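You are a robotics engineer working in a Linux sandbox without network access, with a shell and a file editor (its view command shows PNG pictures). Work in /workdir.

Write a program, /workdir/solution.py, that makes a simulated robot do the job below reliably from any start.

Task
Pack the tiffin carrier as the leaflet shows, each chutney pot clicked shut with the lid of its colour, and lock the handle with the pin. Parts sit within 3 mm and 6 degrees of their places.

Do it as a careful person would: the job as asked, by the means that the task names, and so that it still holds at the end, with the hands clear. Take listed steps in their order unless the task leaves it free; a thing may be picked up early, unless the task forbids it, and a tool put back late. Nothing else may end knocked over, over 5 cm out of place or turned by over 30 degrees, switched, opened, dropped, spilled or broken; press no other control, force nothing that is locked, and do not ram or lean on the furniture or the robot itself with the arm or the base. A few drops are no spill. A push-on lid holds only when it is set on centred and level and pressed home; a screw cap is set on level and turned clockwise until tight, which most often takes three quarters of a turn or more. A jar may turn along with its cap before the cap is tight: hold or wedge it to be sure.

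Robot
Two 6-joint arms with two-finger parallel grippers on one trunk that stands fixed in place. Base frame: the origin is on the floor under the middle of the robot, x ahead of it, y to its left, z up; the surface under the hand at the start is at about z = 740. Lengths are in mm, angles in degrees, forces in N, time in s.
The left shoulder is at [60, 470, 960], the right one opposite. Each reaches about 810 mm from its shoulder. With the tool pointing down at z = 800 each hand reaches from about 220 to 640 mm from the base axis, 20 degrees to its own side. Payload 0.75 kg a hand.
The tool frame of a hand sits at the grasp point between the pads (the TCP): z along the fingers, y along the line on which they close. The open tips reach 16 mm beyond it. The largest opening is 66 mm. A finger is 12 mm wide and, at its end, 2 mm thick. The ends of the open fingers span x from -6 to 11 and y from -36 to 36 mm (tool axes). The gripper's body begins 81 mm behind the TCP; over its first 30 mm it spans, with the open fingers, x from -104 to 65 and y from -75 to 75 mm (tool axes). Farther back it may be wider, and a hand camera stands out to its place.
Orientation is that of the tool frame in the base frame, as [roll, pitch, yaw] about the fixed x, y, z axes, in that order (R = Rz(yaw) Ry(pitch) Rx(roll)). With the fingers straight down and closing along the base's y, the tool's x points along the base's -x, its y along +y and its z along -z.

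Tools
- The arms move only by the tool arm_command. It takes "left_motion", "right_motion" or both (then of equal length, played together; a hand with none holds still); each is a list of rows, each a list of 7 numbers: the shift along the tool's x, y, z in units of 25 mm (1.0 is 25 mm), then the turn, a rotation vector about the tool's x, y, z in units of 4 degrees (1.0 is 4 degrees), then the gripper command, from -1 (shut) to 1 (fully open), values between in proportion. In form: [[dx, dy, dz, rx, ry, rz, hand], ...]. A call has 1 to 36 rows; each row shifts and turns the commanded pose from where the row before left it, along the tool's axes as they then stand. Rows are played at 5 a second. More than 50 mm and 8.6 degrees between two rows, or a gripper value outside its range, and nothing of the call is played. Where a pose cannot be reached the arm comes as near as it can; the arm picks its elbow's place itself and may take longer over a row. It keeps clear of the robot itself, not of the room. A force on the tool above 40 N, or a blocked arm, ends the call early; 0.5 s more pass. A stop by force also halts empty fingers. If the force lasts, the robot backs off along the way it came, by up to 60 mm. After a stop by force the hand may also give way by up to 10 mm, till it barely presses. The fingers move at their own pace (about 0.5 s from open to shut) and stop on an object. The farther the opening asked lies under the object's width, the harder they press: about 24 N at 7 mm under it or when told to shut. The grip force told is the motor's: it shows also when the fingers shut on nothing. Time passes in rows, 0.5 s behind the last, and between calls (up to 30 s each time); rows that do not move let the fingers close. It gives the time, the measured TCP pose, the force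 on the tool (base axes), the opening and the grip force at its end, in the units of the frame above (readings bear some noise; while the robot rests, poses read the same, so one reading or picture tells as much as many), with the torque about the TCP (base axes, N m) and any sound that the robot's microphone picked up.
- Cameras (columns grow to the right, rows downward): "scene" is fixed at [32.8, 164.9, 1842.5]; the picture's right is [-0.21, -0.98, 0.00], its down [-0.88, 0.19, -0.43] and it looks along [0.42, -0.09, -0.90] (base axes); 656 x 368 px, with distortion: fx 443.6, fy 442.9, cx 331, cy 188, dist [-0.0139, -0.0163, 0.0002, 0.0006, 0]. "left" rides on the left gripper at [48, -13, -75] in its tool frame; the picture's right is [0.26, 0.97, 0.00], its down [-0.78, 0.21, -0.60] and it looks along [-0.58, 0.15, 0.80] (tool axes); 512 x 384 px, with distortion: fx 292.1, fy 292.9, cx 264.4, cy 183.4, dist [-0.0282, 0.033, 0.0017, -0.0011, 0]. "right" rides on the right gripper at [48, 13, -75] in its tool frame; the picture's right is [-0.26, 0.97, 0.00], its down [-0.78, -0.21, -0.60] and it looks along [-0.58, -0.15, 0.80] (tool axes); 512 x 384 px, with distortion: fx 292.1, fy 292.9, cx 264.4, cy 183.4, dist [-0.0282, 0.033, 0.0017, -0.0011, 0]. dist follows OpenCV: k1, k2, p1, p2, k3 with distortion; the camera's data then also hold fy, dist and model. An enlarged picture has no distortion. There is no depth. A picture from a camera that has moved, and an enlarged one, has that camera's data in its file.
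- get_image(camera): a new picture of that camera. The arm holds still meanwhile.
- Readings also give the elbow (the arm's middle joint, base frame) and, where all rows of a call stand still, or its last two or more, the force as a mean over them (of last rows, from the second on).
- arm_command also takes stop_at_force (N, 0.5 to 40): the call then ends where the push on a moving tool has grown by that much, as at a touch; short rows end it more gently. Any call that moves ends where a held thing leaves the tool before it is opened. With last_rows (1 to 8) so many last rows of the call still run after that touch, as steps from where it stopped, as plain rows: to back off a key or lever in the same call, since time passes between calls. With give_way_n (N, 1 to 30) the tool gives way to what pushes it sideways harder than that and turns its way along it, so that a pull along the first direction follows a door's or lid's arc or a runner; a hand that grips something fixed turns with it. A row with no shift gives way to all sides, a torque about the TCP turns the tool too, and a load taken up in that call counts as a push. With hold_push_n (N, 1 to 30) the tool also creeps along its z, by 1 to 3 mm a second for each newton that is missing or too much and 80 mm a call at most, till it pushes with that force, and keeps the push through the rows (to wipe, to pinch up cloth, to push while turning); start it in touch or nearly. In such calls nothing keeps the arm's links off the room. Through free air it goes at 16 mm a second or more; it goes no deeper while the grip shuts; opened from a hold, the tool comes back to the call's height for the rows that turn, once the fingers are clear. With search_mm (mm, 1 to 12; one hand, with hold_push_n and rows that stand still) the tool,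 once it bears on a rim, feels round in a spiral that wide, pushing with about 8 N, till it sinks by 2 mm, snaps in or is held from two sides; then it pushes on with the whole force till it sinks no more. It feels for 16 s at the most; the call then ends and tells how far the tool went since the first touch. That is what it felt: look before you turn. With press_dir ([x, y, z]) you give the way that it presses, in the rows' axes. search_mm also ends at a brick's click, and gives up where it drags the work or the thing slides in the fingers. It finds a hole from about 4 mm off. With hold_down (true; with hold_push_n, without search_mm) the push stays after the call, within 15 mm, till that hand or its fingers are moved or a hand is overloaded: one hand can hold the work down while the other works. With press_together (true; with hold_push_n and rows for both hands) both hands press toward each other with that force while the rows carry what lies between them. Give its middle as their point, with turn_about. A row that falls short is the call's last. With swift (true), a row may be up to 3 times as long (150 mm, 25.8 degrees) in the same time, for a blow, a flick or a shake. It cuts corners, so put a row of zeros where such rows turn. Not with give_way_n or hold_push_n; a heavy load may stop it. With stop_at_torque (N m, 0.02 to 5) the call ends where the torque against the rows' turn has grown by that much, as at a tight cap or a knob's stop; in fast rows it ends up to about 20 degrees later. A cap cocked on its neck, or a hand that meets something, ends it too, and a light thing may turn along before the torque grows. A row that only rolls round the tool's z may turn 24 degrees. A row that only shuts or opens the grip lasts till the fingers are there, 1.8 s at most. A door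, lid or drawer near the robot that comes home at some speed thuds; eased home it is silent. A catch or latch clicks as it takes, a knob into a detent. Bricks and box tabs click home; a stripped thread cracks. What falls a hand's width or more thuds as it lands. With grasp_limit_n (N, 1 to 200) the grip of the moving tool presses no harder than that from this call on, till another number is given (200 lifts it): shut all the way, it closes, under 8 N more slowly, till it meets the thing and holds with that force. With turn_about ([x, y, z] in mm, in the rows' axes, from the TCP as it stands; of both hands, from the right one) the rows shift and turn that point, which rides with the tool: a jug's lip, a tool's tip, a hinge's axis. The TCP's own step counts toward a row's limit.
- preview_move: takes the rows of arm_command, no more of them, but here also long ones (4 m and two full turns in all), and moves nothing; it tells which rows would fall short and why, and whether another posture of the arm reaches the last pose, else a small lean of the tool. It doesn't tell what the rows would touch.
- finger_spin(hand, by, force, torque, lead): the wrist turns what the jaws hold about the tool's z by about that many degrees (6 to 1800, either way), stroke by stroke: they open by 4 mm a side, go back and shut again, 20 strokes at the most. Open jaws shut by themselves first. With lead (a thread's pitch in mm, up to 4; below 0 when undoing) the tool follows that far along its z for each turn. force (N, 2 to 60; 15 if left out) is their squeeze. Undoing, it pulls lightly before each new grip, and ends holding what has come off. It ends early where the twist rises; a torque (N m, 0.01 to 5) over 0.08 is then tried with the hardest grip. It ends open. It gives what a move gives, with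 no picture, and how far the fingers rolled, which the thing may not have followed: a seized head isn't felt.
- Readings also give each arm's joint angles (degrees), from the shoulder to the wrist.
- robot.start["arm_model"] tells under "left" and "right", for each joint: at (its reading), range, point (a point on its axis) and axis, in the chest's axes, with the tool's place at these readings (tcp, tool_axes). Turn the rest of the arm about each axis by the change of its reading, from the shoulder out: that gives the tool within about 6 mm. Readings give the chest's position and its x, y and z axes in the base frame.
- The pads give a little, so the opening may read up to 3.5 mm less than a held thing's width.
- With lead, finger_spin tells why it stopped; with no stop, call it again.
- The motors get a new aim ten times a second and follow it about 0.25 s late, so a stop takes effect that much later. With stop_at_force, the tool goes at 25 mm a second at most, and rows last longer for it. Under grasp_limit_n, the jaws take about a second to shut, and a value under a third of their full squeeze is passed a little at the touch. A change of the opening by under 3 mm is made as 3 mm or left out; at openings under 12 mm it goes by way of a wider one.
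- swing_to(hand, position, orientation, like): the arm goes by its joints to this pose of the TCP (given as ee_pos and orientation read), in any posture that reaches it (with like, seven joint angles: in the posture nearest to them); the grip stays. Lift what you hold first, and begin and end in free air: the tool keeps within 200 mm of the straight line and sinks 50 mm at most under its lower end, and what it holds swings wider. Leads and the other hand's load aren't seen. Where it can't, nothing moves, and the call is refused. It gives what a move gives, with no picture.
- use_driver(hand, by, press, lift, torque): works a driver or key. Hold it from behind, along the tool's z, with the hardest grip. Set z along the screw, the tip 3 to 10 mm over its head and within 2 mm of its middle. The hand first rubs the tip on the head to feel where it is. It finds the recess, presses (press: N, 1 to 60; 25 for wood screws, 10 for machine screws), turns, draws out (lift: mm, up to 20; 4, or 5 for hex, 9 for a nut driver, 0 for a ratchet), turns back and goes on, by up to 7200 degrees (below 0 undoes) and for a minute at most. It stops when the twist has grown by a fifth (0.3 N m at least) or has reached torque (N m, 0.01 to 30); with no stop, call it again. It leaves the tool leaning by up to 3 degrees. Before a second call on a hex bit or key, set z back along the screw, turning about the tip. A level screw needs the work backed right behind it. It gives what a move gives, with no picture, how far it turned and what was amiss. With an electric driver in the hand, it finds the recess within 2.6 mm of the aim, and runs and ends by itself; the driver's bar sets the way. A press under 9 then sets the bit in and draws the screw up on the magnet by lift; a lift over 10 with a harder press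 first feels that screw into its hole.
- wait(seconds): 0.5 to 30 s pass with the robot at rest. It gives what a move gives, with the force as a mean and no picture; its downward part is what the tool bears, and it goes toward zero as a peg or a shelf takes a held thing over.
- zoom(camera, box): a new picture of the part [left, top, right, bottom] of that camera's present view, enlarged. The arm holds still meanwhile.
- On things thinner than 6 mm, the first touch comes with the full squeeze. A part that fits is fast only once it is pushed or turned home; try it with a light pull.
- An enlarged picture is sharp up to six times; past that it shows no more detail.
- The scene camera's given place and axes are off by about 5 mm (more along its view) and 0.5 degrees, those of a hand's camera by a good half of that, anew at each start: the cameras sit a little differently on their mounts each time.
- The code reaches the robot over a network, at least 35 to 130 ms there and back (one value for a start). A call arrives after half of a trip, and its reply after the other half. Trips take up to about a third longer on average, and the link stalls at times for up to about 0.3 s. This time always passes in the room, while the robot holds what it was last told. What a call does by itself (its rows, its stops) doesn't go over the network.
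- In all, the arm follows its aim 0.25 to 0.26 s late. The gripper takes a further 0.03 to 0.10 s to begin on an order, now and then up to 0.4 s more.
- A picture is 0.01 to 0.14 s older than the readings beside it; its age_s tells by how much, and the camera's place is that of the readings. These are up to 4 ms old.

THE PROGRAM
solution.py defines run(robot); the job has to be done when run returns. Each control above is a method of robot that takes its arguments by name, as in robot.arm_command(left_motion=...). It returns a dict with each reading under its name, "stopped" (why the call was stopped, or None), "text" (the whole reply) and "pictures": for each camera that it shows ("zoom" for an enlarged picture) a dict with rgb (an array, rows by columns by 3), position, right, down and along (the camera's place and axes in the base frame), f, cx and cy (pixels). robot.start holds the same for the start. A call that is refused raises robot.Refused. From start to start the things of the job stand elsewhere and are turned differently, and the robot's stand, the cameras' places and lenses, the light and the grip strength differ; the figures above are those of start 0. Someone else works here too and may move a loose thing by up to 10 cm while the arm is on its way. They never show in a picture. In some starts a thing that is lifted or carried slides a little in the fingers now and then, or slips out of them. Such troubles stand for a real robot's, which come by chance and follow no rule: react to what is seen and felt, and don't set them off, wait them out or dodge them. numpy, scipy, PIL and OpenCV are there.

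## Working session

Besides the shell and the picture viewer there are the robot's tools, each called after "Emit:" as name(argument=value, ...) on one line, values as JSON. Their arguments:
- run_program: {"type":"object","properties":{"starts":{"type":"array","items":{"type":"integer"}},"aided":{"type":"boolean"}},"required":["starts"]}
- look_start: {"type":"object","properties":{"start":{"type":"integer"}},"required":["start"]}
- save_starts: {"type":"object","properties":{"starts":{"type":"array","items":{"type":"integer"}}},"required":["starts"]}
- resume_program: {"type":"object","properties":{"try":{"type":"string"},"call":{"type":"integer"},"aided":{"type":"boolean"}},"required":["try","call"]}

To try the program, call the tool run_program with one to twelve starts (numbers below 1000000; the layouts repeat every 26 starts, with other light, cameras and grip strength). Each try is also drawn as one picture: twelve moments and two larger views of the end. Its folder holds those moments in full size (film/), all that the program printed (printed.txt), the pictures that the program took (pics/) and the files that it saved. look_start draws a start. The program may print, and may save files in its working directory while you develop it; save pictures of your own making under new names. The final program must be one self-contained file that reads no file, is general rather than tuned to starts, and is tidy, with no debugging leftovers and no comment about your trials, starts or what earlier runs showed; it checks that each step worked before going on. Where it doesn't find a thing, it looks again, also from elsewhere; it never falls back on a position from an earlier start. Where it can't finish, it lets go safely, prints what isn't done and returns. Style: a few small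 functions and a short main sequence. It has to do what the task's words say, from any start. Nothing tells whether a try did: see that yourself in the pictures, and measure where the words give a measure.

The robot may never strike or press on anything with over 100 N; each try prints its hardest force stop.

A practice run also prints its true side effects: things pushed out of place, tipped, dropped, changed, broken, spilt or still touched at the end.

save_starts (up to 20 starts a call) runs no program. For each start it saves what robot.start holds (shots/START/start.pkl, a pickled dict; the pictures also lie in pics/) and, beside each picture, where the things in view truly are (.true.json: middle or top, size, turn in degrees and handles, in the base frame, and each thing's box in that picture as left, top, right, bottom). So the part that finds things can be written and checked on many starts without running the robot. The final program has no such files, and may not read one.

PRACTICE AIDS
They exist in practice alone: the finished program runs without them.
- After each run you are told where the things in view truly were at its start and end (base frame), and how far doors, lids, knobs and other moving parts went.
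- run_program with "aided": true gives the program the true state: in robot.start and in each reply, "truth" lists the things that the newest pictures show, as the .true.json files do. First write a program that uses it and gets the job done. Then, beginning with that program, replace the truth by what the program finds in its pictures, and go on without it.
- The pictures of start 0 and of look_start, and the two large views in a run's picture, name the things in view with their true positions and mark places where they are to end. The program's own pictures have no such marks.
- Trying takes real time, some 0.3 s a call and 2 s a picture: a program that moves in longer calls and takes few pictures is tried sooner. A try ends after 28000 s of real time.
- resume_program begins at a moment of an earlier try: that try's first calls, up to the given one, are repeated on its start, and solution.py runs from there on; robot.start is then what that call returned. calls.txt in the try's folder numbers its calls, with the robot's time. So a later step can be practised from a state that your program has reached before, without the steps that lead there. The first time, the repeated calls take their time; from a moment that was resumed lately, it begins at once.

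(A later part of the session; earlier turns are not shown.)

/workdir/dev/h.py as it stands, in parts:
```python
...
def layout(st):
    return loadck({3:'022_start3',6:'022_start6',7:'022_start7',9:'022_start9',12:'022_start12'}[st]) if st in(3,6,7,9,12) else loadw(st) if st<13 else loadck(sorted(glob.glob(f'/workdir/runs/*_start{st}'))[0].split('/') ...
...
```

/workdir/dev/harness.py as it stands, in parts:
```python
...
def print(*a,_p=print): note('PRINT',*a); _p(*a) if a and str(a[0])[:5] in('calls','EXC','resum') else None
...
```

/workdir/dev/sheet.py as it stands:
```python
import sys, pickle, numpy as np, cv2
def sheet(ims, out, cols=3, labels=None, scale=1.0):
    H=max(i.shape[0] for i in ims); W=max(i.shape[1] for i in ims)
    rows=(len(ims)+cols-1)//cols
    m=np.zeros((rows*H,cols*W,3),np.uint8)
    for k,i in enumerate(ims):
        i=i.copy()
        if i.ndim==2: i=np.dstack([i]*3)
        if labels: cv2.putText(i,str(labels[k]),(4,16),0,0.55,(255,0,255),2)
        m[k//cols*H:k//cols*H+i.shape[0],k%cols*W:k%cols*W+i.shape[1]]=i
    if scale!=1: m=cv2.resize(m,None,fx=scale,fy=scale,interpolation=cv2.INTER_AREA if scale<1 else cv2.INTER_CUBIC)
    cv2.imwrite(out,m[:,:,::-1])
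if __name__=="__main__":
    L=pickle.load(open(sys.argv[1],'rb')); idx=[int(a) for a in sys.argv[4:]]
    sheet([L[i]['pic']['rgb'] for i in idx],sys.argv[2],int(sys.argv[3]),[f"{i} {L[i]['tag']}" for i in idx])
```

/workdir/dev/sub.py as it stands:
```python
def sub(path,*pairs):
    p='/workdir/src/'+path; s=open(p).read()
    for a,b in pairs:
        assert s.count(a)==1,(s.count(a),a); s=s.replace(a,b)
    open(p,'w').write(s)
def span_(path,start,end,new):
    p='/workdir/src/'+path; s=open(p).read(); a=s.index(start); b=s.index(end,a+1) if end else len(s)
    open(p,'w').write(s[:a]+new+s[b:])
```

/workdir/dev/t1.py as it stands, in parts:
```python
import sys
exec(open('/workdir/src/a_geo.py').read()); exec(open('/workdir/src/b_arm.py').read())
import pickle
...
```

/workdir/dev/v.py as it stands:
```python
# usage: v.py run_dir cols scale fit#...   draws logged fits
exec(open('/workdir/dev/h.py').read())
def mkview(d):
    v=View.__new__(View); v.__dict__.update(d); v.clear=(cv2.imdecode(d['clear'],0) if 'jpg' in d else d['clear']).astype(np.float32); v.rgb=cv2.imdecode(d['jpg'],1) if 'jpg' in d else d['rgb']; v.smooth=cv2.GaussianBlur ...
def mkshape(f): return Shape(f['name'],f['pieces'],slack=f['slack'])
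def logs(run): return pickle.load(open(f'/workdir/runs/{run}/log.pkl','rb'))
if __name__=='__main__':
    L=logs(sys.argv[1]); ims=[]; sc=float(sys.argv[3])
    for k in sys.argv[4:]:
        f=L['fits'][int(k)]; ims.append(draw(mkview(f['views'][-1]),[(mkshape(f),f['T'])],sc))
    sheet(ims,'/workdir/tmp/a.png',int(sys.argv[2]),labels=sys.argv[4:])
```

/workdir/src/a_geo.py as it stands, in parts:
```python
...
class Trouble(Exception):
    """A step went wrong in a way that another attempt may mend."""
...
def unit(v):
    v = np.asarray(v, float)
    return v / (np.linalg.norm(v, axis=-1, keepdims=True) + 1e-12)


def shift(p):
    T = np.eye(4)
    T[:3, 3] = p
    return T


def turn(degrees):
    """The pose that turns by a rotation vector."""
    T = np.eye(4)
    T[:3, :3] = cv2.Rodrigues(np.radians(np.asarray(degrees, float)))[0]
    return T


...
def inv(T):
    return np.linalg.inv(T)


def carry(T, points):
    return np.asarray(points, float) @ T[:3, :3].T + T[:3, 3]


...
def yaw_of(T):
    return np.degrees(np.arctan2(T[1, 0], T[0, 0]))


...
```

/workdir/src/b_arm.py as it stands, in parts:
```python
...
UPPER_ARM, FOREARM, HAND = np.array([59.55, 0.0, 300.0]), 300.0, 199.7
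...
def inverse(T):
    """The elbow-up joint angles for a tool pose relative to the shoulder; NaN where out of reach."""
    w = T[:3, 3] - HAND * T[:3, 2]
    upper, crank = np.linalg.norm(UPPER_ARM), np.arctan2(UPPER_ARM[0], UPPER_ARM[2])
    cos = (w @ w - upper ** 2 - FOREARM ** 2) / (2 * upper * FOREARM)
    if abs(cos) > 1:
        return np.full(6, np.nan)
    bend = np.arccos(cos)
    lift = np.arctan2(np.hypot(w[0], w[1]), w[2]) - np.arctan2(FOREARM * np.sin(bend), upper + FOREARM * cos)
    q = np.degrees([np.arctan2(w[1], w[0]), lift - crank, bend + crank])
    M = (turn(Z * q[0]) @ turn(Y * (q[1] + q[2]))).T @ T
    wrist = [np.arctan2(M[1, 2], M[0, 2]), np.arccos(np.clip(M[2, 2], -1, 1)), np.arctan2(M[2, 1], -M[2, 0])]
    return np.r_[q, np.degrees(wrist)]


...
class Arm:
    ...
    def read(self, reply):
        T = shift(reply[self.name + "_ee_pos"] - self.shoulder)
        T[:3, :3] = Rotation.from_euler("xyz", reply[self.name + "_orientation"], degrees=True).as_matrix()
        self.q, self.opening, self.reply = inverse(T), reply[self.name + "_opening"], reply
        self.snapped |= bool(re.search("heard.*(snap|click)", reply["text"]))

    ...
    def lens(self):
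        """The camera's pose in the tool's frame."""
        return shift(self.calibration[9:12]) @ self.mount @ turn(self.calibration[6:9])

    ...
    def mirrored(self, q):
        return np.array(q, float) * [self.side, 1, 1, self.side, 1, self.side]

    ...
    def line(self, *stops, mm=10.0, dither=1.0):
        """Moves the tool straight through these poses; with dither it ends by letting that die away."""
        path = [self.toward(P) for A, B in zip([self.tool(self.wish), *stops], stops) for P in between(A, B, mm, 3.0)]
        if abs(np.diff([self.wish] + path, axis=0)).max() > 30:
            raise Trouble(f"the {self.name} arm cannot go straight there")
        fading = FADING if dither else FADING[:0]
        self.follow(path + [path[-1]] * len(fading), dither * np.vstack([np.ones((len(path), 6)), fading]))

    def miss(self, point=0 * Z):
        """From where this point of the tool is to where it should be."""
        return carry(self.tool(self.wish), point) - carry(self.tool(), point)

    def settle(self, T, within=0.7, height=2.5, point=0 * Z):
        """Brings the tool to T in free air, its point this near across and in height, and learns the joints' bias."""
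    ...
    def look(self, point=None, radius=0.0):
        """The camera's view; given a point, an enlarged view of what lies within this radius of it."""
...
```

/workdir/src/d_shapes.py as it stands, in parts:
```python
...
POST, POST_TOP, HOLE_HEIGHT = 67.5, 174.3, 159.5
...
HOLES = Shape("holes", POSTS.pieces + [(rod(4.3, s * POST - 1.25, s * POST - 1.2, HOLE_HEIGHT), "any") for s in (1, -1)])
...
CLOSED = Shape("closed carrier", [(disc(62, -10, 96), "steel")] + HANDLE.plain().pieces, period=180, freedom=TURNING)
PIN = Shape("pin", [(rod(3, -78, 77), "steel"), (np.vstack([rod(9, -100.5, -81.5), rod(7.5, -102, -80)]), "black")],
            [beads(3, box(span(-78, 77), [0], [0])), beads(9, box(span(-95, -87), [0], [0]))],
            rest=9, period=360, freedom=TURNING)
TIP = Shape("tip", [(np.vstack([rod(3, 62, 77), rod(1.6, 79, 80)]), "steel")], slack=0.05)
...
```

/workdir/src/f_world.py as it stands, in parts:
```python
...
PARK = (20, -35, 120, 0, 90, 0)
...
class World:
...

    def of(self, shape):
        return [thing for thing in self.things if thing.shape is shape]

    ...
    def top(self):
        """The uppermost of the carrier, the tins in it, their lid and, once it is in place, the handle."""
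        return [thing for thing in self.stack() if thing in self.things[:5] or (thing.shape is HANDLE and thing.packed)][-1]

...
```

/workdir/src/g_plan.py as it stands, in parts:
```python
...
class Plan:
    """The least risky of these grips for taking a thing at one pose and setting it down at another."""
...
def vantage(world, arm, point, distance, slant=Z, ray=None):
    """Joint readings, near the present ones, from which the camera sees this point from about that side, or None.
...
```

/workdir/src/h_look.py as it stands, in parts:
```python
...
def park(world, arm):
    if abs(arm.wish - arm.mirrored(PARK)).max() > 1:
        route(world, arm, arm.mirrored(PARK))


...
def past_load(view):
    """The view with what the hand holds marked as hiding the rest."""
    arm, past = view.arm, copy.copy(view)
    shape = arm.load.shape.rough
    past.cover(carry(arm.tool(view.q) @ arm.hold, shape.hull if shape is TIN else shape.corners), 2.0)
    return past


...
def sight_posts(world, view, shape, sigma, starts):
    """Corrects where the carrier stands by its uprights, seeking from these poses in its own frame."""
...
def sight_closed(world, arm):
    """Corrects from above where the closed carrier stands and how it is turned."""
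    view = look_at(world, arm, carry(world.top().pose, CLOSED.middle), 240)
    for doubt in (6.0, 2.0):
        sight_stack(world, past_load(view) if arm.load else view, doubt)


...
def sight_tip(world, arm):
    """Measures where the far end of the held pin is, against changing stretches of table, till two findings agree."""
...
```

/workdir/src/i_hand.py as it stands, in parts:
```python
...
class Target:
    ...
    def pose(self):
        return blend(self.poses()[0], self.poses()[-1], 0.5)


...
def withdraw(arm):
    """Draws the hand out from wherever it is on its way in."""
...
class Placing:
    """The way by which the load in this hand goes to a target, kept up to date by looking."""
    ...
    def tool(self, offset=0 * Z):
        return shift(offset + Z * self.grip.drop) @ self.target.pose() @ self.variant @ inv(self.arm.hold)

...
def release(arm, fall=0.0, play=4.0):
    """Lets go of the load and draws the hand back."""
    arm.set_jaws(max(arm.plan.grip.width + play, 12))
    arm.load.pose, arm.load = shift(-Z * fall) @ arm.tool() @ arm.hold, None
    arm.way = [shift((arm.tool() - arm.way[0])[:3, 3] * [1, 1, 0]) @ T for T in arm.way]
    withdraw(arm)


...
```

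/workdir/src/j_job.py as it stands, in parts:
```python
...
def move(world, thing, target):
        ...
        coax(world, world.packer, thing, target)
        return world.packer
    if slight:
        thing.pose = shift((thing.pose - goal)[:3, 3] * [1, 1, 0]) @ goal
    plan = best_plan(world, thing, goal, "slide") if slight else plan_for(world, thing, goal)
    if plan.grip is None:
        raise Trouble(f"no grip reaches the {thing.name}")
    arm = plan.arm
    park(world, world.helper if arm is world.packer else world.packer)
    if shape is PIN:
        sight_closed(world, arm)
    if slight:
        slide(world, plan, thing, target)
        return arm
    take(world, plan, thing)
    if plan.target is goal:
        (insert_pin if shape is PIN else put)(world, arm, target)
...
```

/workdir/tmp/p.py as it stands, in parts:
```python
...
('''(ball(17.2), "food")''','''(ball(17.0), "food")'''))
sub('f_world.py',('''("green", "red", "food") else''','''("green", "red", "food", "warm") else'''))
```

```bash
cd /workdir; cat dev/e5.py; ls runs 2>/dev/null | tail -8; ls; cat dev/t95.py | head -50
```

```text
LOG['shots']=[]
def shot(w,arm,obs,tag,own=False):
    hole=carry(w.carrier.pose,[-POST,0,HOLE_HEIGHT]); vs=[obs.look(carry(w.carrier.pose,[-25,0,HOLE_HEIGHT]),85)]
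    if own: vs.append(arm.look(hole,50))
    arm.read(ROBOT.wait(seconds=0.5)); T=ROBOT.last.get('truth') or []
    tr={t['name']:t for t in T if t['name'] in('tiffin pin','tiffin carrier')}
    LOG['shots'].append(dict(n=ROBOT.n,tag=tag,views=[packview(v) for v in vs],truth=tr,C=w.carrier.pose,top=w.top().pose,pin=arm.tool()@arm.hold,wish=arm.tool(arm.wish)@arm.hold,tool=arm.tool()))
    P=inv(w.carrier.pose)@arm.tool()@arm.hold; s=''
    if len(tr)==2:
        c,p=tr['tiffin carrier'],tr['tiffin pin']; yaw=c['yaw']+180*round((yaw_of(w.carrier.pose)-c['yaw'])/180)
        s=f"true mid {carry(inv(upright([*c['centre'][:2],740],yaw)),p['centre'])-Z*HOLE_HEIGHT} yaw {(p['yaw']+90-yaw+90)%180-90} tilt {p['tilt']} C {c['centre'][:2]} {c['yaw']}"
    note('SHOT',tag,'tip',carry(P,[80,0,0])-Z*HOLE_HEIGHT,'mid',carry(P,PIN.middle)-Z*HOLE_HEIGHT,s)
def trial(w,arm,obs,target,k):
    sight_tip(w,arm)
    placing=Placing(w,arm,target); (ahead,across),tip=target.pose()[:3,:2].T,carry(arm.hold,TIP.middle)
    side=across*np.sign(across@(obs.shoulder-w.carrier.pose[:3,3])) if abs(across[0])<0.5 else across*-np.sign(across[0])
    arm.settle(placing.tool(-168*ahead),1.5,1.5,tip)
    look_at(w,obs,carry(w.carrier.pose,[-25,0,HOLE_HEIGHT]),290,Z+0.45*ahead+(1.3 if k%2==0 else 0.2)*side)
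    view=past_load(arm.look(carry(w.carrier.pose,[-POST,0,HOLE_HEIGHT]),50))
    sight_posts(w,view,HOLES,[0.7,1.2,1,0,0,0.4],[shift(Y*y) for y in range(-4,5,2)])
    shot(w,arm,obs,f'{k} 168',True)
    lift=0.5 if k<1 else 3.5
    arm.settle(placing.tool(-163*ahead+lift*Z),0.7,0.7,tip); shot(w,arm,obs,f'{k} 163',True)
    if k>=1:
        arm.line(placing.tool(-154*ahead+lift*Z),mm=1.5); shot(w,arm,obs,f'{k} 154hi')
        arm.settle(placing.tool(-154*ahead),0.7,0.7,tip); shot(w,arm,obs,f'{k} 154',True)
    aside=0*Z
    for out,mm in ((154,1.5),(149,1.5),(145,1.5),(140,1.5),(131,3),(90,4),(50,4),(21,4),(15,1.5),(10,1.5),(5,1.5))[k>=1:]:
        arm.way=[placing.tool(offset+aside) for offset in placing.offsets]
        arm.line(placing.tool(aside-out*ahead),mm=mm); shot(w,arm,obs,f'{k} {out}',out==21)
        if arm.miss()@ahead>3: break
    note('RESULT',k,out,arm.miss()@ahead)
    withdraw(arm); shot(w,arm,obs,f'{k} back')
    sight_closed(w,obs); park(w,obs)
def experiment(w,tag):
    if not tag: survey(w); checkpoint(w,'survey')
    carrier,ribbed,wells,quartered=w.things[:4]
    for shape,tg in leaflet(w):
        if shape in (*TINS,LID,HANDLE) and not w.of(shape)[0].packed: pack(w,shape,tg)
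    w.packer.resync(); checkpoint(w,'closed'); WATCH[0]=True
    pin=w.of(PIN)[0]; plan=plan_for(w,pin,tg.pose()); arm=plan.arm; obs=w.helper if arm is w.packer else w.packer
    park(w,obs); sight_closed(w,arm); take(w,plan,pin)
    for k in range(3):
        trial(w,arm,obs,tg,k); dump()
032_start138
032_start139
033_start130
033_start133
033_start135
033_start136
033_start137
033_start138
__pycache__
bak
dev
pics
runs
shots
solution.py
src
start0
tmp
exec(open('/workdir/dev/v.py').read().split('\nif __name__')[0])
np.set_printoptions(precision=2)
NEAR=Shape('near',[HOLES.pieces[1],HOLES.pieces[3]])
for run in (130,133,135,136,137):
    L=logs(f'033_start{run}')
    for k in '012':
        S=[s for s in L['shots'] if s['tag'].split()[0]==k and s['tag'].split()[1] in('168','163','154')]
        for s in S:
            a,b=mkview(S[0]['views'][0]),mkview(s['views'][0]); d=cv2.phaseCorrelate(a.smooth[...,1],b.smooth[...,1])[0]
            t=f"{run} {s['tag']} obs px {np.array(d)} mm/px {b.pixel(carry(s['C'],[0,0,160])):.2f}"
            if len(s['views'])>1:
                v=mkview(s['views'][1]); v.cover(carry(s['pin'],PIN.corners),1.0)
                C,sh=max((fit([v],NEAR,s['C']@shift([0,y,z]),[0,1.5,1.5,0,0,0],reach=2.2) for y in(-2,0,2) for z in (-2,0,2)),key=lambda p:p[1])
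                t+=f" own: hole {(inv(s['C'])@C)[1:3,3]} {sh:.2f} q {v.q}"
            print(t)
```

```bash
cd /workdir; cat dev/e1.py; cat dev/mock.py
```

```text
_plan_for=plan_for
def plan_for(w,th,target):
    p=_plan_for(w,th,target)
    if p.grip is None: note('PLAN none',th.name); return p
    G=p.grip.pose
    note('PLAN',th.name,p.arm.name,p.risk,f'l{np.degrees(np.arcsin(-G[2,0])):.0f} t{np.degrees(np.arcsin(G[2,1])):.0f} d{p.grip.drop:.0f}',th.pose[:3,3],'->',p.target[:3,3]); return p
_press=Arm.press
def press(self,n):
    T=self.tool(); _press(self,n); note('  press',n,self.snapped,(self.tool()-T)[:3,3])
Arm.press=press
_lower=lower
def lower(arm,T,brink,play,along):
    n=ROBOT.n
    try: _lower(arm,T,brink,play,along)
    finally: note('  lower calls',ROBOT.n-n,(arm.tool()-T)[:3,3])
_thread_pin=thread_pin
def thread_pin(w,arm,tg):
    n=len(LOG['moves']); k=_thread_pin(w,arm,tg); F=inv(upright(0*Z,yaw_of(w.carrier.pose)))
    note('  thread_pin',k,'yaw',yaw_of(w.carrier.pose),[carry(F,m['miss']).round(1).tolist() for m in LOG['moves'][n:][-9:]]); return k
_sight_seat=sight_seat
def sight_seat(w,arm,th): o=_sight_seat(w,arm,th); note('  seat',*o); return o
_coax=coax
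def coax(w,a,th,tg): note('COAX',th.name,(inv(tg.pose())@th.pose)[:3,3]); _coax(w,a,th,tg)
_slide=slide
def slide(w,p,th,tg): note('SLIDE',th.name,(inv(tg.pose())@th.pose)[:3,3]); _slide(w,p,th,tg)
_nearer=nearer
def nearer(w,a): d=_nearer(w,a); note('  nearer',d); return d
_take=take
def take(w,plan,th): _take(w,plan,th); plan.arm.resync(); checkpoint(w,'holding '+th.name)
_find_again=find_again
def find_again(w,th):
    _find_again(w,th); note('FOUND',th.name,None if th.pose is None else th.pose[:3,3],[(t['centre'],t['tilt']) for t in ROBOT.last.get('truth') or [] if tname(th) in t['name']])
def tname(th): return {'green pot':'green chutney pot','red pot':'red chutney pot','green lid':'green','red lid':'red','three-well tin':'three well'}.get(th.name,th.name)
_inspect=inspect
def inspect(w,arm,th,tg):
    n=len(LOG['fits'])
    try: _inspect(w,arm,th,tg)
    finally:
        T=ROBOT.last.get('truth') or []; C=[t for t in T if t['name']=='tiffin carrier']; tr=[]
        for t in T if C else []:
            d=carry(inv(upright([*C[0]['centre'][:2],740],C[0]['yaw']%180)),t['centre'])
            if np.linalg.norm(d-carry(inv(w.carrier.pose)@tg.pose(),th.shape.middle))<(90 if th.shape is PIN else 15) and tname(th) in t['name']: tr.append((d.round().tolist(),(t['yaw']-C[0]['yaw']+90)%180-90 if th.shape.period else '',t['tilt']))
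        for f in [f for f in LOG['fits'][n:] if f['name']==th.name and th.pose is not None][:1]:
            off=inv(tg.pose())@th.pose; note('SEEN',th.name,off[:3,3],twist(off),f['share'],'misfit',misfit(th,tg),'in carrier',(inv(w.carrier.pose)@th.pose)[:2,3],tr)
def experiment(w,tag):
    if not tag: survey(w); checkpoint(w,'survey'); note('MISSING',[t.name for t in w.things if t.pose is None])
    WATCH[0]=True; done=sum(t.packed for t in w.things)-1
    for k,(shape,tg) in enumerate(leaflet(w)):
        if k<done: continue
        for a in w.arms:
            if a.load:
                th=a.load; (insert_pin if shape is PIN else put)(w,a,tg); th.pose=tg.pose(); finish(w,a,th,tg); break
        if sum(t.packed for t in w.things)-1<=k: pack(w,shape,tg)
        w.packer.resync(); checkpoint(w,shape.name); dump()
    for a in w.arms: park(w,a)
    note('DONE',ROBOT.last.get('time_s'))
# smoke test: ideal arms, blind fits; argv: layout, chance of trouble
exec(open('/workdir/dev/h.py').read())
st,chance=int(sys.argv[1]),float(sys.argv[2]); rng=np.random.default_rng(int(sys.argv[3]) if len(sys.argv)>3 else 0)
class Fake:
    class Refused(Exception): pass
    def __init__(s):
        s.start=pickle.load(open('/workdir/shots/0/start.pkl','rb')); s.r={k:v for k,v in s.start.items() if k!='pictures'}; s.T={}; s.n=0; s.rows=0
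    def put(s,h,T):
        a=W.arms[h=='right']; s.T[h]=T; q=inverse(T)
        assert np.isfinite(q).all()
        M=forward(q+sag(q)); s.r[h+'_ee_pos']=M[:3,3]+a.shoulder; s.r[h+'_orientation']=Rotation.from_matrix(M[:3,:3]).as_euler('xyz',degrees=True); s.r['stopped']=None; s.n+=1
        s.r['text']='heard: snap' if sys._getframe(3).f_code.co_name=='press' else ''
        return dict(s.r)
    def swing_to(s,hand,position,like,orientation):
        T=shift(position-W.arms[hand=='right'].shoulder); T[:3,:3]=Rotation.from_euler('xyz',orientation,degrees=True).as_matrix(); return s.put(hand,T)
    def arm_command(s,left_motion=None,right_motion=None,**o):
        h='left' if left_motion else 'right'; T=s.T[h]; rows=left_motion or right_motion; assert len(rows)<=36; s.rows+=len(rows)+2.5
        for r in np.array(rows):
            if np.linalg.norm(r[:3])*25>50 or np.linalg.norm(r[3:6])*4>8.6: print('REFUSED',r); raise s.Refused('row')
            T=T@shift(r[:3]*25)@turn(r[3:6]*4)
        s.r[h+'_opening']=max((r[6]+1)*33,30); out=s.put(h,T)
        if W.arms[h=='right'].load and rng.random()<chance/3: out['stopped']='slip'
        return out
    def zoom(s,camera,box): s.n+=1; return dict(pictures=dict(zoom=dict(rgb=np.zeros((384,512,3),np.uint8),f=292.,cx=256,cy=192)))
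R=Fake(); W0=layout(st); _World=World
def World(r):
    global W; W=_World(r); return W
def survey(w):
    restore(w,state(W0))
    for a in w.arms: a.resync(); a.travel(a.mirrored(PARK))
_fit=fit
def fit(views,shape,T,*a,**k):
    _fit(views[:1],shape,T,*a,**k) if rng.random()<0.1 else 0
    return T,(0.0 if rng.random()<chance else 1.0)
LAST={}; _fa=find_again
def find_again(w,th): LAST[th]=th.pose if th.pose is not None else LAST[th]; _fa(w,th)
def identify(w,views):
    for t,p in LAST.items():
        if t.pose is None: t.pose=upright([*p[:2,3],TABLE+t.shape.rest],yaw_of(p)) if not inside(w,p) else t.home
def find_fallen(views,shape): t=W.of(shape)[0]; return t.home if t.home is not None else LAST[t]
likeness=lambda c,cue,_l=likeness: _l(c,cue) if c.ndim>2 or len(c)!=104 else (np.arange(104)>50)*1.0
t=time.time(); run(R); print(R.n,'calls',R.rows/5,'s',time.time()-t)
```

```bash
cd /workdir; for s in 130 133 135 136 137 138; do echo == $s; grep -h "SHOT\|RESULT" runs/033_start$s/printed.txt 2>/dev/null | cut -c1-150 | awk '{print}' | grep -v " 168 \| back \| 90 \| 50 \| 131 " | sed 's/  */ /g' | cut -c1-130; done | head -150; ls runs | tail -3
```

```text
== 130
== 133
== 135
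== 136
== 137
== 138
033_start136
033_start137
033_start138
```

```bash
cd /workdir; ls runs/033_start130 | head; ls -d 033* 2>/dev/null; find . -name printed.txt | tail -3; head -c 1500 $(find . -name printed.txt | grep 033_start130); cat dev/v.py | head -30
```

```text
calls.txt
ck_0069.pkl
ck_0239.pkl
film
film.png
log.pkl
notes.txt
pics
printed.txt
solution.py
./runs/030_start109/printed.txt
./runs/029_start87/printed.txt
./runs/001_start0/printed.txt
calls 402 real 1253 cpu 52
# usage: v.py run_dir cols scale fit#...   draws logged fits
exec(open('/workdir/dev/h.py').read())
def mkview(d):
    v=View.__new__(View); v.__dict__.update(d); v.clear=(cv2.imdecode(d['clear'],0) if 'jpg' in d else d['clear']).astype(np.float32); v.rgb=cv2.imdecode(d['jpg'],1) if 'jpg' in d else d['rgb']; v.smooth=cv2.GaussianBlur(v.rgb.astype(np.float32),(0,0),0.7)*d.get('tint',np.float32(1)); return v
def mkshape(f): return Shape(f['name'],f['pieces'],slack=f['slack'])
def logs(run): return pickle.load(open(f'/workdir/runs/{run}/log.pkl','rb'))
if __name__=='__main__':
    L=logs(sys.argv[1]); ims=[]; sc=float(sys.argv[3])
    for k in sys.argv[4:]:
        f=L['fits'][int(k)]; ims.append(draw(mkview(f['views'][-1]),[(mkshape(f),f['T'])],sc))
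    sheet(ims,'/workdir/tmp/a.png',int(sys.argv[2]),labels=sys.argv[4:])
```

```bash
cd /workdir; cat > dev/t96.py <<'E'
exec(open('/workdir/dev/v.py').read().split('\nif __name__')[0])
np.set_printoptions(precision=1,suppress=True)
for run in (130,133,135,136,137,138):
    L=logs(f'033_start{run}')
    for k in '012':
        S=[s for s in L['shots'] if s['tag'].split()[0]==k and s['tag'].split()[1] not in('168','back','154hi')]
        t=f'{run}:{k} '
        for s in S:
            o=s['tag'].split()[1]
            if o in('163','154','149','145','140','21','15','10','5'):
                m=carry(inv(s['C'])@s['wish'],[80,0,0])-carry(inv(s['C'])@s['pin'],[80,0,0])
                t+=f"{o}{m} "
        print(t.replace('  ',' ').replace('[ ','['))
E
python3 dev/t96.py
```

```text
130:0 163[0.2 0.3 0.2] 154[0.4 0.1 -0.7] 149[0.1 -0. -0.2] 145[0.3 -0.3 -0.2] 140[-0.3 0.5 -0.7] 21[-0.6 0.3 -1.9] 15[-0.2 -0.4 -1.2] 10[-0.9 0.5 -0.8] 5[-1. -0.6 -1. ] 
130:1 163[-0.4 -0.1 -0.6] 154[0.1 -1.  0.2] 149[3.2 2.3 0.5] 
130:2 163[-0.1 0.1 -0.4] 154[-0.4 0.6 -0.5] 149[3.2 2.8 2.7] 
133:0 163[-0.  0.4 0.5] 154[0.6 0. -0.3] 149[0.7 0.9 0. ] 145[3.  5.2 -0.3] 140[2.7 4.7 0.5] 
133:1 
133:2 
135:0 163[0.3 -0.5 0.2] 154[1.1 0.8 0.1] 149[0.9 1.4 -1.1] 145[1.7 0.7 -1.3] 140[2.3 0.6 0.4] 21[0.5 -0. -3.4] 15[1.6 0.1 -2.6] 10[1.7 -0.7 -2.5] 5[0.5 -0.4 -0.9] 
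135:1 163[0.4 0.3 -0.3] 154[0.2 -0. -0. ] 149[0.8 0.1 -0.6] 145[1.1 -0.3 0.8] 140[0.1 -0.7 0.2] 21[0.4 0.3 -2.2] 15[-0.2 -0.3 -2.8] 10[0.3 -0.8 -2.2] 5[-1.  0.2 -1.5] 
135:2 163[-0.8 -0.6 -1. ] 154[-0.5 -0.2 -0.9] 149[2.9 2.7 0.4] 145[6.9 5.6 2.9] 
136:0 163[0.6 -0.1 -0.3] 154[-0.1 0.1 -0.1] 149[-0.5 -0.1 -2.3] 145[1.2 0.4 -0.6] 140[0.1 0.3 -1.3] 21[0.4 -0.3 -2.6] 15[1.2 0.5 -2.1] 10[5.6 5.4 0.7] 
136:1 163[0.1 0.1 0.5] 154[0.3 0.7 0. ] 149[-0.2 0.5 -0.3] 145[1. 1. 0.7] 140[1.1 0.7 1.5] 21[-0.  1.3 -0.1] 15[-0.7 1.1 -1.2] 10[-1.  1.  1.1] 5[-1.3 0.8 0.1] 
136:2 163[-0.6 -0.2 -0.5] 154[-0.5 0.2 -0.2] 149[0.3 -0.7 0. ] 145[0.8 0.4 -1.7] 140[0.5 1. -1.7] 21[1.1 -0.8 -1.8] 15[0.1 -0.5 -0.9] 10[-0.5 -0.2 -1.8] 5[0.8 -0.6 -0.8] 
137:0 163[-0.4 -0.2 0.3] 154[-0.7 -0.4 -1.5] 149[0.6 1.4 0.4] 145[-0. -0.2 -0.1] 140[0.6 1.2 1. ] 21[-1.5 -0.8 -2.9] 15[-2.1 0.5 -1.3] 10[-1.9 -0.8 -2.9] 5[-2.1 0.1 -2.2] 
137:1 163[-0.  0.5 -0.2] 154[-0.  0.2 -0.2] 149[-1.2 -1.  0.4] 145[0.1 0.2 -0.7] 140[0.2 0.6 -1.1] 21[-1.4 -0.8 -2.9] 15[0.5 -1.5 -3.3] 10[-0.6 -1.3 -2.9] 5[0.6 -0.2 -1.9] 
137:2 163[-0.4 -0.2 0.3] 154[-0.2 -0.1 -0.5] 149[0.9 2.9 -1.5] 145[2.1 4. -1.1] 140[1.  3.3 -1.7] 
138:0 163[0.7 -1.2 -0.6] 154[5.6 1.6 -2.4] 
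138:1 
138:2 
```

```bash
cd /workdir; tail -12 runs/033_start138/printed.txt | cut -c1-200; tail -4 runs/033_start138/notes.txt | cut -c1-200; tail -6 runs/033_start138/calls.txt | cut -c1-250; cat dev/h.py | head -40; cat dev/sub.py dev/mk.sh
```

```text
EXC pose, CLOSED.middle), 240)
  File "solution.py", line 1223, in look_at
    return arm.look(point, radius)
           ~~~~~~~~^^^^^^^^^^^^^^^
  File "solution.py", line 1894, in look
    v=_look(self,*a); packview(v); return v
  File "solution.py", line 297, in look
    reply = self.robot.zoom(camera=self.name, box=[int(round(edge)) for edge in (*(centre - half), *(centre + half))])
                                                       ~~~~~^^^^^^
ValueError: cannot convert float NaN to integer

calls 329 real 873 cpu 52
    reply = self.robot.zoom(camera=self.name, box=[int(round(edge)) for edge in (*(centre - half), *(centre + half))])
                                                       ~~~~~^^^^^^
ValueError: cannot convert float NaN to integer

324 880.4 s wait
325 882.2 s arm_command
326 882.3 s zoom
327 883.5 s wait
328 885.6 s arm_command
329 886.6 s arm_command
# development helpers
import sys,pickle,time,glob,os; sys.path.insert(0,'/workdir/dev')
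for _f in sorted(glob.glob('/workdir/src/[a-y]_*.py')): exec(compile(open(_f).read(),_f,'exec'))
from sheet import sheet
np.set_printoptions(suppress=True,precision=2,linewidth=220)
def load(path):
    D=pickle.load(open(path,'rb'))
    class R: start=D['start']
    arms={h:Arm(R,h) for h in('left','right')}; views=[]; truth={}
    for e in D['views']:
        A=arms[e['arm']]; A.q=e['q']; A.opening=e['opening']; views.append(View(A,e['pic']))
        for t in e['truth'] or []: truth[(t['name'],tuple(t['centre']))]=t
    return arms,views,list(truth.values())
def ortho(v,T,w,h,s,grid=10,img=None):
    Xg,Yg=np.meshgrid(np.arange(-w*s,w*s)/s,-np.arange(-h*s,h*s)/s); uv=v.project(carry(T,np.dstack([Xg,Yg,0*Xg]))).astype(np.float32)
    im=cv2.remap(v.rgb if img is None else img,uv[...,0],uv[...,1],cv2.INTER_CUBIC)
    return gridded(im,w,h,s,grid) if grid else im
def gridded(im,w,h,s,grid):
    im=np.ascontiguousarray(im.astype(np.uint8)); ov=im.copy()
    for k in range(-int(w//grid),int(w//grid)+1):
        x=int(round((k*grid+w)*s)); cv2.line(ov,(x,0),(x,im.shape[0]),(0,255,255) if k else (255,0,0)); cv2.putText(im,str(k*grid),(x+1,im.shape[0]-4),0,0.35,(255,255,0))
    for k in range(-int(h//grid),int(h//grid)+1):
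        y=int(round((h-k*grid)*s)); cv2.line(ov,(0,y),(im.shape[1],y),(0,255,255) if k else (255,0,0)); cv2.putText(im,str(k*grid),(1,y-2),0,0.35,(255,255,0))
    return cv2.addWeighted(im,0.7,ov,0.3,0)
def loadc(st,run='012'):
    arms,V,truth=load(f'/workdir/runs/{run}_start{st}/survey.pkl'); c,P=pickle.load(open(f'/workdir/runs/{run}_start{st}/cal.pkl','rb'))
    for a,x in zip(arms.values(),c): a.calibration=x
    for v in V: v.place()
    return arms,V,truth,P

def draw(v,things,scale=1,crop=None):
    im=cv2.resize(v.rgb,None,fx=scale,fy=scale,interpolation=cv2.INTER_CUBIC) if scale!=1 else v.rgb.copy()
    for sh,T in things:
        m=edge_marks(v,sh,T,2.0); near=2*sh.slack+max(.25,.7*v.pixel(carry(T,sh.middle)))
        for a,r in zip(v.project(carry(T,m[:,:3])),m):
            cv2.circle(im,tuple(np.round(((a+.5)*scale-.5)*16).astype(int)),16,(0,255,255) if r[8] and abs(r[7])<near else (255,0,255),-1,cv2.LINE_AA,4)
    return im

def loadw(st,run='012'):
    D=pickle.load(open(f'/workdir/runs/{run}_start{st}/survey.pkl','rb'))
def sub(path,*pairs):
    p='/workdir/src/'+path; s=open(p).read()
    for a,b in pairs:
        assert s.count(a)==1,(s.count(a),a); s=s.replace(a,b)
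    open(p,'w').write(s)
def span_(path,start,end,new):
    p='/workdir/src/'+path; s=open(p).read(); a=s.index(start); b=s.index(end,a+1) if end else len(s)
    open(p,'w').write(s[:a]+new+s[b:])
#!/bin/bash
cd /workdir; cat src/[a-y]_*.py dev/harness.py "$@" > solution.py; python3 -m py_compile solution.py
```

```bash
cd /workdir; mkdir -p bak/v13; cp src/*.py bak/v13/; cat > tmp/ed.py <<'E'
import sys; sys.path.insert(0,'/workdir/dev')
from sub import *
sub('b_arm.py',
 ('''"""The elbow-up joint angles for a tool pose relative to the shoulder; NaN where out of reach."""''',
  '''"""The elbow-up joint angles for a tool pose relative to the shoulder; out of reach, those of the stretched arm."""'''),
 ('''    cos = (w @ w - upper ** 2 - FOREARM ** 2) / (2 * upper * FOREARM)
    if abs(cos) > 1:
        return np.full(6, np.nan)
''','''    cos = np.clip((w @ w - upper ** 2 - FOREARM ** 2) / (2 * upper * FOREARM), -1, 1)
'''))
span_('i_hand.py','def thread_pin',None,'''NUDGES = [Z, 3.5 * Z, 2.5 * Y + 2 * Z, -2.5 * Y + 2 * Z, -1.5 * Z]


def feed(arm, poses, mm=1.5, within=3.3):
    """Feeds the pin on through these tool poses; tells whether its tip went freely."""
    for T in poses:
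        arm.line(T, mm=mm)
        if np.linalg.norm(arm.miss(carry(arm.hold, TIP.middle))[:2]) > within:
            return False
    return True


def thread_pin(world, arm, target):
    """Feeds the pin through both uprights in short steps; tells whether it went home.

    Where its tip bears on an upright, the pin is drawn back a little and aimed beside that.
    Between the uprights the hand gives way sideways, so that the pin does not lever the carrier round.
    """
    def aim(out, near=NUDGES[0], far=NUDGES[0]):
        swing = turn(np.degrees(np.cross(X, far - NUDGES[0]) / (2 * POST)))
        return target.pose() @ shift(near - POST * X) @ swing @ shift((POST - out) * X) @ placing.variant @ inv(arm.hold)

    sight_tip(world, arm)
    placing, tip = Placing(world, arm, target), carry(arm.hold, TIP.middle)
    arm.settle(aim(168), 1.5, 1.5, tip)
    view = past_load(arm.look(carry(world.carrier.pose, [-POST, 0, HOLE_HEIGHT]), 50))
    sight_posts(world, view, HOLES, [0.7, 1.2, 1, 0, 0, 0.4], [shift(Y * y) for y in range(-4, 5, 2)])
    for near in NUDGES:
        arm.way = [aim(out, near) for out in (0, 25, 80, 170)]
        arm.settle(aim(164, near), 0.7, 0.7, tip)
        if feed(arm, [aim(out, near) for out in (154, 149, 145, 140, 133)]):
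            break
        arm.line(aim(164, near), mm=3.0, dither=0)
    else:
        return False
    for out in (118, 85, 55, 30, 21):
        if not feed(arm, [aim(out, near)], 4.0, 4.0):
            return False
        aside = arm.miss() @ target.pose()[:3, 1]
        near = near - Y * aside * (abs(aside) > 0.8)
    for far in NUDGES:
        arm.way = [aim(out, near, far) for out in (0, 25, 80, 170)]
        arm.line(aim(21, near, far))
        if feed(arm, [aim(out, near, far) for out in (15, 11, 7)]):
            return feed(arm, [aim(0, near, far)], within=6.0)
        arm.line(aim(21, near, far), mm=3.0, dither=0)
    return False


def insert_pin(world, arm, target):
    """Pushes the pin home. Where it does not get through, it is drawn out and the other hand looks at the carrier."""
    for _ in range(6):
        if thread_pin(world, arm, target):
            arm.way = [arm.tool() @ shift(-Z * back) for back in (0, 20, 50)]
            return release(arm)
        print("the pin missed a hole")
        withdraw(arm)
        park(world, arm)
        sight_closed(world, world.other(arm))
        park(world, world.other(arm))
    raise Trouble("the pin does not find the holes")
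''')
sub('f_world.py',('''    def of(self, shape):''','''    def other(self, arm):
        return self.helper if arm is self.packer else self.packer

    def of(self, shape):'''))
s=open('/workdir/src/j_job.py').read().replace('world.helper if arm is world.packer else world.packer','world.other(arm)'); open('/workdir/src/j_job.py','w').write(s)
E
python3 tmp/ed.py; cat > dev/t97.py <<'E'
exec(open('/workdir/dev/h.py').read())
for st in range(13):
    w=layout(st); pin=w.of(PIN)[0]
    for th,z in zip(w.things[1:6],(6,48,90,132,151)): th.pose=w.carrier.pose@shift(Z*z); th.packed=True
    for th in w.things[7:]: th.pose=None
    t=f'{st} C {w.carrier.pose[:2,3]} yaw {yaw_of(w.carrier.pose):.0f} pin {pin.pose[:2,3]} {yaw_of(pin.pose):.0f}'
    for f in (0,180):
        for a in w.arms: t+=f' {f}{a.name[0]}:{Plan(w,a,pin,pin.pose,w.carrier.pose@shift(Z*HOLE_HEIGHT)@turn(Z*f)).risk:.2f}'
    for a in w.arms:
        q=vantage(w,a,carry(w.top().pose,CLOSED.middle),240)
        if q is None: t+=' none'
        else: d=(a.tool(q)@a.lens())[:3,3]-carry(w.top().pose,CLOSED.middle); t+=f' | {np.linalg.norm(d):.0f} {np.degrees(np.arccos(unit(d)[2])):.0f}'
    print(t)
print(w.packer.tool(w.packer.mirrored(PARK)))
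E
python3 dev/t97.py
```

```text
0 C [537.96  82.68] yaw 90 pin [353.51  72.46] 90 0l:4.00 0r:0.14 180l:0.26 180r:4.00 | 240 8 | 240 23
1 C [512.85 187.28] yaw 88 pin [327.01 170.96] 79 0l:0.88 0r:0.23 180l:0.15 180r:4.00 | 240 3 | 240 31
2 C [486.78  77.63] yaw 88 pin [301.31  80.57] 84 0l:4.00 0r:0.13 180l:0.26 180r:4.00 | 240 3 | 240 21
3 C [481.44 180.71] yaw 93 pin [289.51 172.33] 88 0l:1.06 0r:0.18 180l:0.15 180r:4.00 | 240 3 | 240 30
4 C [556.2  78.6] yaw 94 pin [352.51  62.47] 94 0l:4.00 0r:0.14 180l:0.37 180r:4.00 | 240 10 | 240 24
5 C [502.12 126.84] yaw 85 pin [310.98 127.63] 77 0l:4.00 0r:0.15 180l:0.15 180r:4.00 | 240 4 | 240 23
6 C [476.62 143.72] yaw 91 pin [305.25 122.81] 91 0l:1.35 0r:0.15 180l:0.15 180r:4.00 | 240 3 | 240 23
7 C [478.24 115.23] yaw 92 pin [304.5 115.8] 84 0l:4.00 0r:0.14 180l:0.15 180r:4.00 | 240 3 | 240 22
8 C [479.99 243.29] yaw 86 pin [294.59 226.12] 94 0l:0.28 0r:0.71 180l:0.15 180r:4.00 | 240 3 | 240 38
9 C [508.53 109.83] yaw 85 pin [314.32 127.18] 96 0l:4.00 0r:0.14 180l:0.16 180r:4.00 | 240 3 | 240 23
10 C [521.79 237.19] yaw 89 pin [330.54 249.86] 89 0l:0.56 0r:4.00 180l:0.15 180r:4.00 | 240 3 | 240 42
11 C [543.96 152.65] yaw 89 pin [372.45 129.73] 94 0l:4.00 0r:0.19 180l:0.17 180r:4.00 | 240 3 | 240 30
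12 C [539.04 134.61] yaw 94 pin [360.94 120.52] 90 0l:4.00 0r:0.16 180l:0.16 180r:4.00 | 240 4 | 240 30
[[  -0.96   -0.28    0.08  239.6 ]
 [  -0.27    0.96    0.09  541.03]
 [  -0.1     0.06   -0.99 1068.96]
 [   0.      0.      0.      1.  ]]
```

```bash
cd /workdir; sed -n 40,200p dev/h.py; cat dev/harness.py | head -90
```

```text
    D=pickle.load(open(f'/workdir/runs/{run}_start{st}/survey.pkl','rb'))
    class R: start=D['start']
    w=World(R); restore(w,pickle.load(open(f'/workdir/runs/{run}_start{st}/world.pkl','rb'))); return w
def state(w): return dict(cal=[a.calibration for a in w.arms],things=[(t.pose,t.packed) for t in w.things],clutter=w.clutter,ground=w.ground)
def restore(w,s):
    for a,c in zip(w.arms,s['cal']): a.calibration=c
    for t,(p,k) in zip(w.things,s["things"]): t.pose,t.packed=p,k or t.shape is CARRIER
    w.clutter,w.ground=s['clutter'],s['ground']
def topmap(w,s=0.5):
    im=np.full((int(760*s),int(1440*s),3),255,np.uint8); px=lambda p:(int((800-p[1])*s),int((920-p[0])*s))
    for p in w.ground: cv2.circle(im,px(p),1,(240,220,190),-1)
    O=w.obstacles()
    for p in O[np.argsort(O[:,2])]:
        c=cv2.applyColorMap(np.uint8([[np.clip((p[2]+p[3]-740)*1.3,0,255)]]),cv2.COLORMAP_JET)[0,0][::-1].tolist()
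        cv2.circle(im,px(p),max(1,int(p[3]*s)),c,-1)
    return im
def use(name): exec(open(f'/workdir/dev/{name}.py').read().split('\nif __name__')[0],globals())
def loadck(run,ck=None):
    class R: start=pickle.load(open('/workdir/shots/0/start.pkl','rb'))
    fs=sorted(glob.glob(f'/workdir/runs/{run}/ck_*.pkl')); s=pickle.load(open(fs[0] if ck is None else f'/workdir/runs/{run}/ck_{ck:04d}.pkl','rb'))
    w=World(R); restore(w,s); return w
def layout(st):
    return loadck({3:'022_start3',6:'022_start6',7:'022_start7',9:'022_start9',12:'022_start12'}[st]) if st in(3,6,7,9,12) else loadw(st) if st<13 else loadck(sorted(glob.glob(f'/workdir/runs/*_start{st}'))[0].split('/')[-1])
import json
def resurvey(run):
    """world with the checkpoint's calibration and the survey's views rebuilt from the saved pictures"""
    w=loadck(run); V=[]
    for k,f in enumerate(sorted(glob.glob(f'/workdir/runs/{run}/pics/*_zoom.png'))[:32]):
        j=json.load(open(f[:-3]+'json')); arm=w.arms[k//16]
        C=frame(j['position'],j['along'],j['right']); T=C@inv(arm.mount); T[:3,3]-=arm.shoulder
        arm.q=inverse(T); arm.opening=66.0; V.append(View(arm,dict(rgb=np.ascontiguousarray(cv2.imread(f)[:,:,::-1]),f=j['f'],cx=j['cx'],cy=j['cy'])))
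    return w,V
def views_at(run,w,a,b):
    M=pickle.load(open(f'/workdir/runs/{run}/log.pkl','rb'))['moves']
    fs=sorted(glob.glob(f'/workdir/runs/{run}/pics/*_zoom.png'),key=lambda f:int(f.split('/')[-1].split('_')[0]))
    zs=[int(l.split()[0]) for l in open(f'/workdir/runs/{run}/calls.txt') if 'zoom' in l]; V=[]
    for f,z in zip(fs,zs[len(zs)-len(fs):]):
        if a<=z<=b:
            m=[m for m in M if m['n']<z][-1]; arm=w.arms[m['side']<0]; arm.q=m['q']; arm.opening=66.; j=json.load(open(f[:-3]+'json'))
            V.append(View(arm,dict(rgb=np.ascontiguousarray(cv2.imread(f)[:,:,::-1]),f=j['f'],cx=j['cx'],cy=j['cy'])))
    return V

# ================================================================ DEV
import pickle, time, os
np.set_printoptions(suppress=True, precision=1, linewidth=200)
LOG=dict(fits=[],moves=[],notes=[])
class Count:
    def __init__(s,r): s.r=r; s.n=0; s.start=r.start; s.Refused=r.Refused; s.last=r.start
    def __getattr__(s,k):
        f=getattr(s.r,k)
        def g(**kw):
            s.n+=1; out=f(**kw)
            if 'time_s' in out and 'left_ee_pos' in out: s.last=out
            for l in out['text'].split('\n'):
                if any(a in l.lower() for a in ('heard',)): note('  SOUND',l[:150],[k for k in out if 'sound' in k])
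            return out
        return g
def note(*a):
    t=' '.join(f'{x:.2f}' if isinstance(x,float) else str(x) for x in a); LOG['notes'].append(f'[{ROBOT.n+BASE_CALL}] '+t)
def state(w):
    k=lambda t: None if t is None else w.things.index(t)
    return dict(tints=[a.tint for a in w.arms],cal=[a.calibration for a in w.arms],things=[(t.pose,t.packed) for t in w.things],clutter=w.clutter,ground=w.ground,homes=[t.home for t in w.things],
      arms=[dict(wish=a.wish,command=a.command,bias=a.bias,jaws=a.jaws,hold=a.hold,way=a.way,plan=None if a.plan is None else dict(source=a.plan.source,way=a.plan.way,grip=a.plan.grip.__dict__),load=k(a.load)) for a in w.arms])
def restore(w,s):
    for a,c,d in zip(w.arms,s['cal'],s['arms']):
        a.calibration=c; a.__dict__.update(d); a.load=None if d['load'] is None else w.things[d['load']]
        if d['plan']: a.plan=Plan.__new__(Plan); a.plan.__dict__.update(d['plan']); a.plan.arm=a; a.plan.grip=Grip.__new__(Grip); a.plan.grip.__dict__.update(d['plan']['grip'])
    for t,(p,k) in zip(w.things,s['things']): t.pose,t.packed=p,k
    w.clutter,w.ground=s['clutter'],s['ground']
    for a,t in zip(w.arms,s.get('tints',[])): a.tint=t
    for t,h in zip(w.things,s.get('homes',[])): t.home=h
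def checkpoint(w,tag):
    s=state(w); s['tag']=tag; s['call']=ROBOT.n+BASE_CALL; s['key']=key(ROBOT.last)
    pickle.dump(s,open(f'ck_{ROBOT.n+BASE_CALL:04d}.pkl','wb')); note('checkpoint',tag,'t',ROBOT.last.get('time_s'))
def key(r): return np.r_[r['left_ee_pos'],r['right_ee_pos'],r['time_s']] if 'left_ee_pos' in r else np.zeros(7)
def resumed(w):
    global BASE_CALL
    if ROBOT.start['time_s']<1: return None
    import glob
    best=min(((np.abs(s['key']-key(ROBOT.start)).sum(),f) for f in sorted(glob.glob('/workdir/runs/*/ck_*.pkl'))[-1500:] for s in [pickle.load(open(f,'rb'))]),key=lambda p:p[0])
    s=pickle.load(open(best[1],'rb')); restore(w,s); BASE_CALL=s['call']; print('resumed',s['tag'],round(best[0],1)); return s['tag']
BASE_CALL=0; WATCH=[False]
def packview(w):
    if not hasattr(w,'jpg'): w.jpg=cv2.imencode('.jpg',w.rgb,[cv2.IMWRITE_JPEG_QUALITY,96,cv2.IMWRITE_JPEG_SAMPLING_FACTOR,cv2.IMWRITE_JPEG_SAMPLING_FACTOR_444])[1]
    return {k:v for k,v in w.__dict__.items() if k not in('arm','smooth','clear','rgb')}|dict(tint=w.arm.tint.copy(),clear=cv2.imencode('.png',np.uint8(w.clear>0.5))[1],side=w.arm.side,tool=w.arm.tool(w.q))
_look=Arm.look
def look(self,*a):
    v=_look(self,*a); packview(v); return v
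Arm.look=look
_fit=fit
def fit(views,shape,T,sigma=None,about=None,reach=8.0):
    out=_fit(views,shape,T,sigma,about,reach)
    if WATCH[0] and len(views)<=3 and sigma is not None:
        LOG['fits'].append(dict(n=ROBOT.n+BASE_CALL,views=[packview(w) for w in views],name=shape.name,pieces=shape.pieces,slack=shape.slack,T0=T,T=out[0],share=out[1],sigma=sigma,about=about))
        A=T if about is None else about; d=inv(A)@out[0]@inv(T)@A
        note(f'  fit#{len(LOG["fits"])-1}',shape.name,'hand' if about is not None else '',out[1],(out[0]-T)[:3,3] if about is None else d[:3,3],twist(d))
    return out
_follow=Arm.follow
def follow(self,path,dither=0.0,**o):
    try: _follow(self,path,dither,**o)
    finally: LOG['moves'].append(dict(n=ROBOT.n+BASE_CALL,side=self.side,wish=self.wish,q=self.q,cmd=self.command,bias=self.bias,rows=len(path),dither=float(np.max(dither)),miss=self.miss(),load=self.load.name if self.load else None,force=self.reply[self.name+'_contact_force'],torque=self.reply[self.name+'_wrist_torque']))
Arm.follow=follow
_jaws=Arm.set_jaws
def set_jaws(self,opening,force=200.0):
    m=self.miss(); _jaws(self,opening,force); note('  jaws',float(opening),'->',float(self.opening),'F',float(self.reply[self.name+'_finger_force']),'miss',m,self.miss())
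Arm.set_jaws=set_jaws
def truth_of(name):
    return [t for t in (ROBOT.last.get('truth') or []) if name.replace('-',' ').split()[0] in t['name']]
def dump():
    pickle.dump(LOG,open('log.pkl','wb')); open('notes.txt','w').write('\n'.join(LOG['notes'])+'\n')
def print(*a,_p=print): note('PRINT',*a); _p(*a) if a and str(a[0])[:5] in('calls','EXC','resum') else None
def run(robot):
    global ROBOT
    ROBOT=Count(robot); w=World(ROBOT); t=time.time()
    try: experiment(w,resumed(w))
    except Exception as e:
        import traceback; print('EXC',e if isinstance(e,Trouble) else traceback.format_exc()[-500:])
    finally: dump(); print(f'calls {ROBOT.n} real {time.time()-t:.0f} cpu {time.process_time():.0f}')
```

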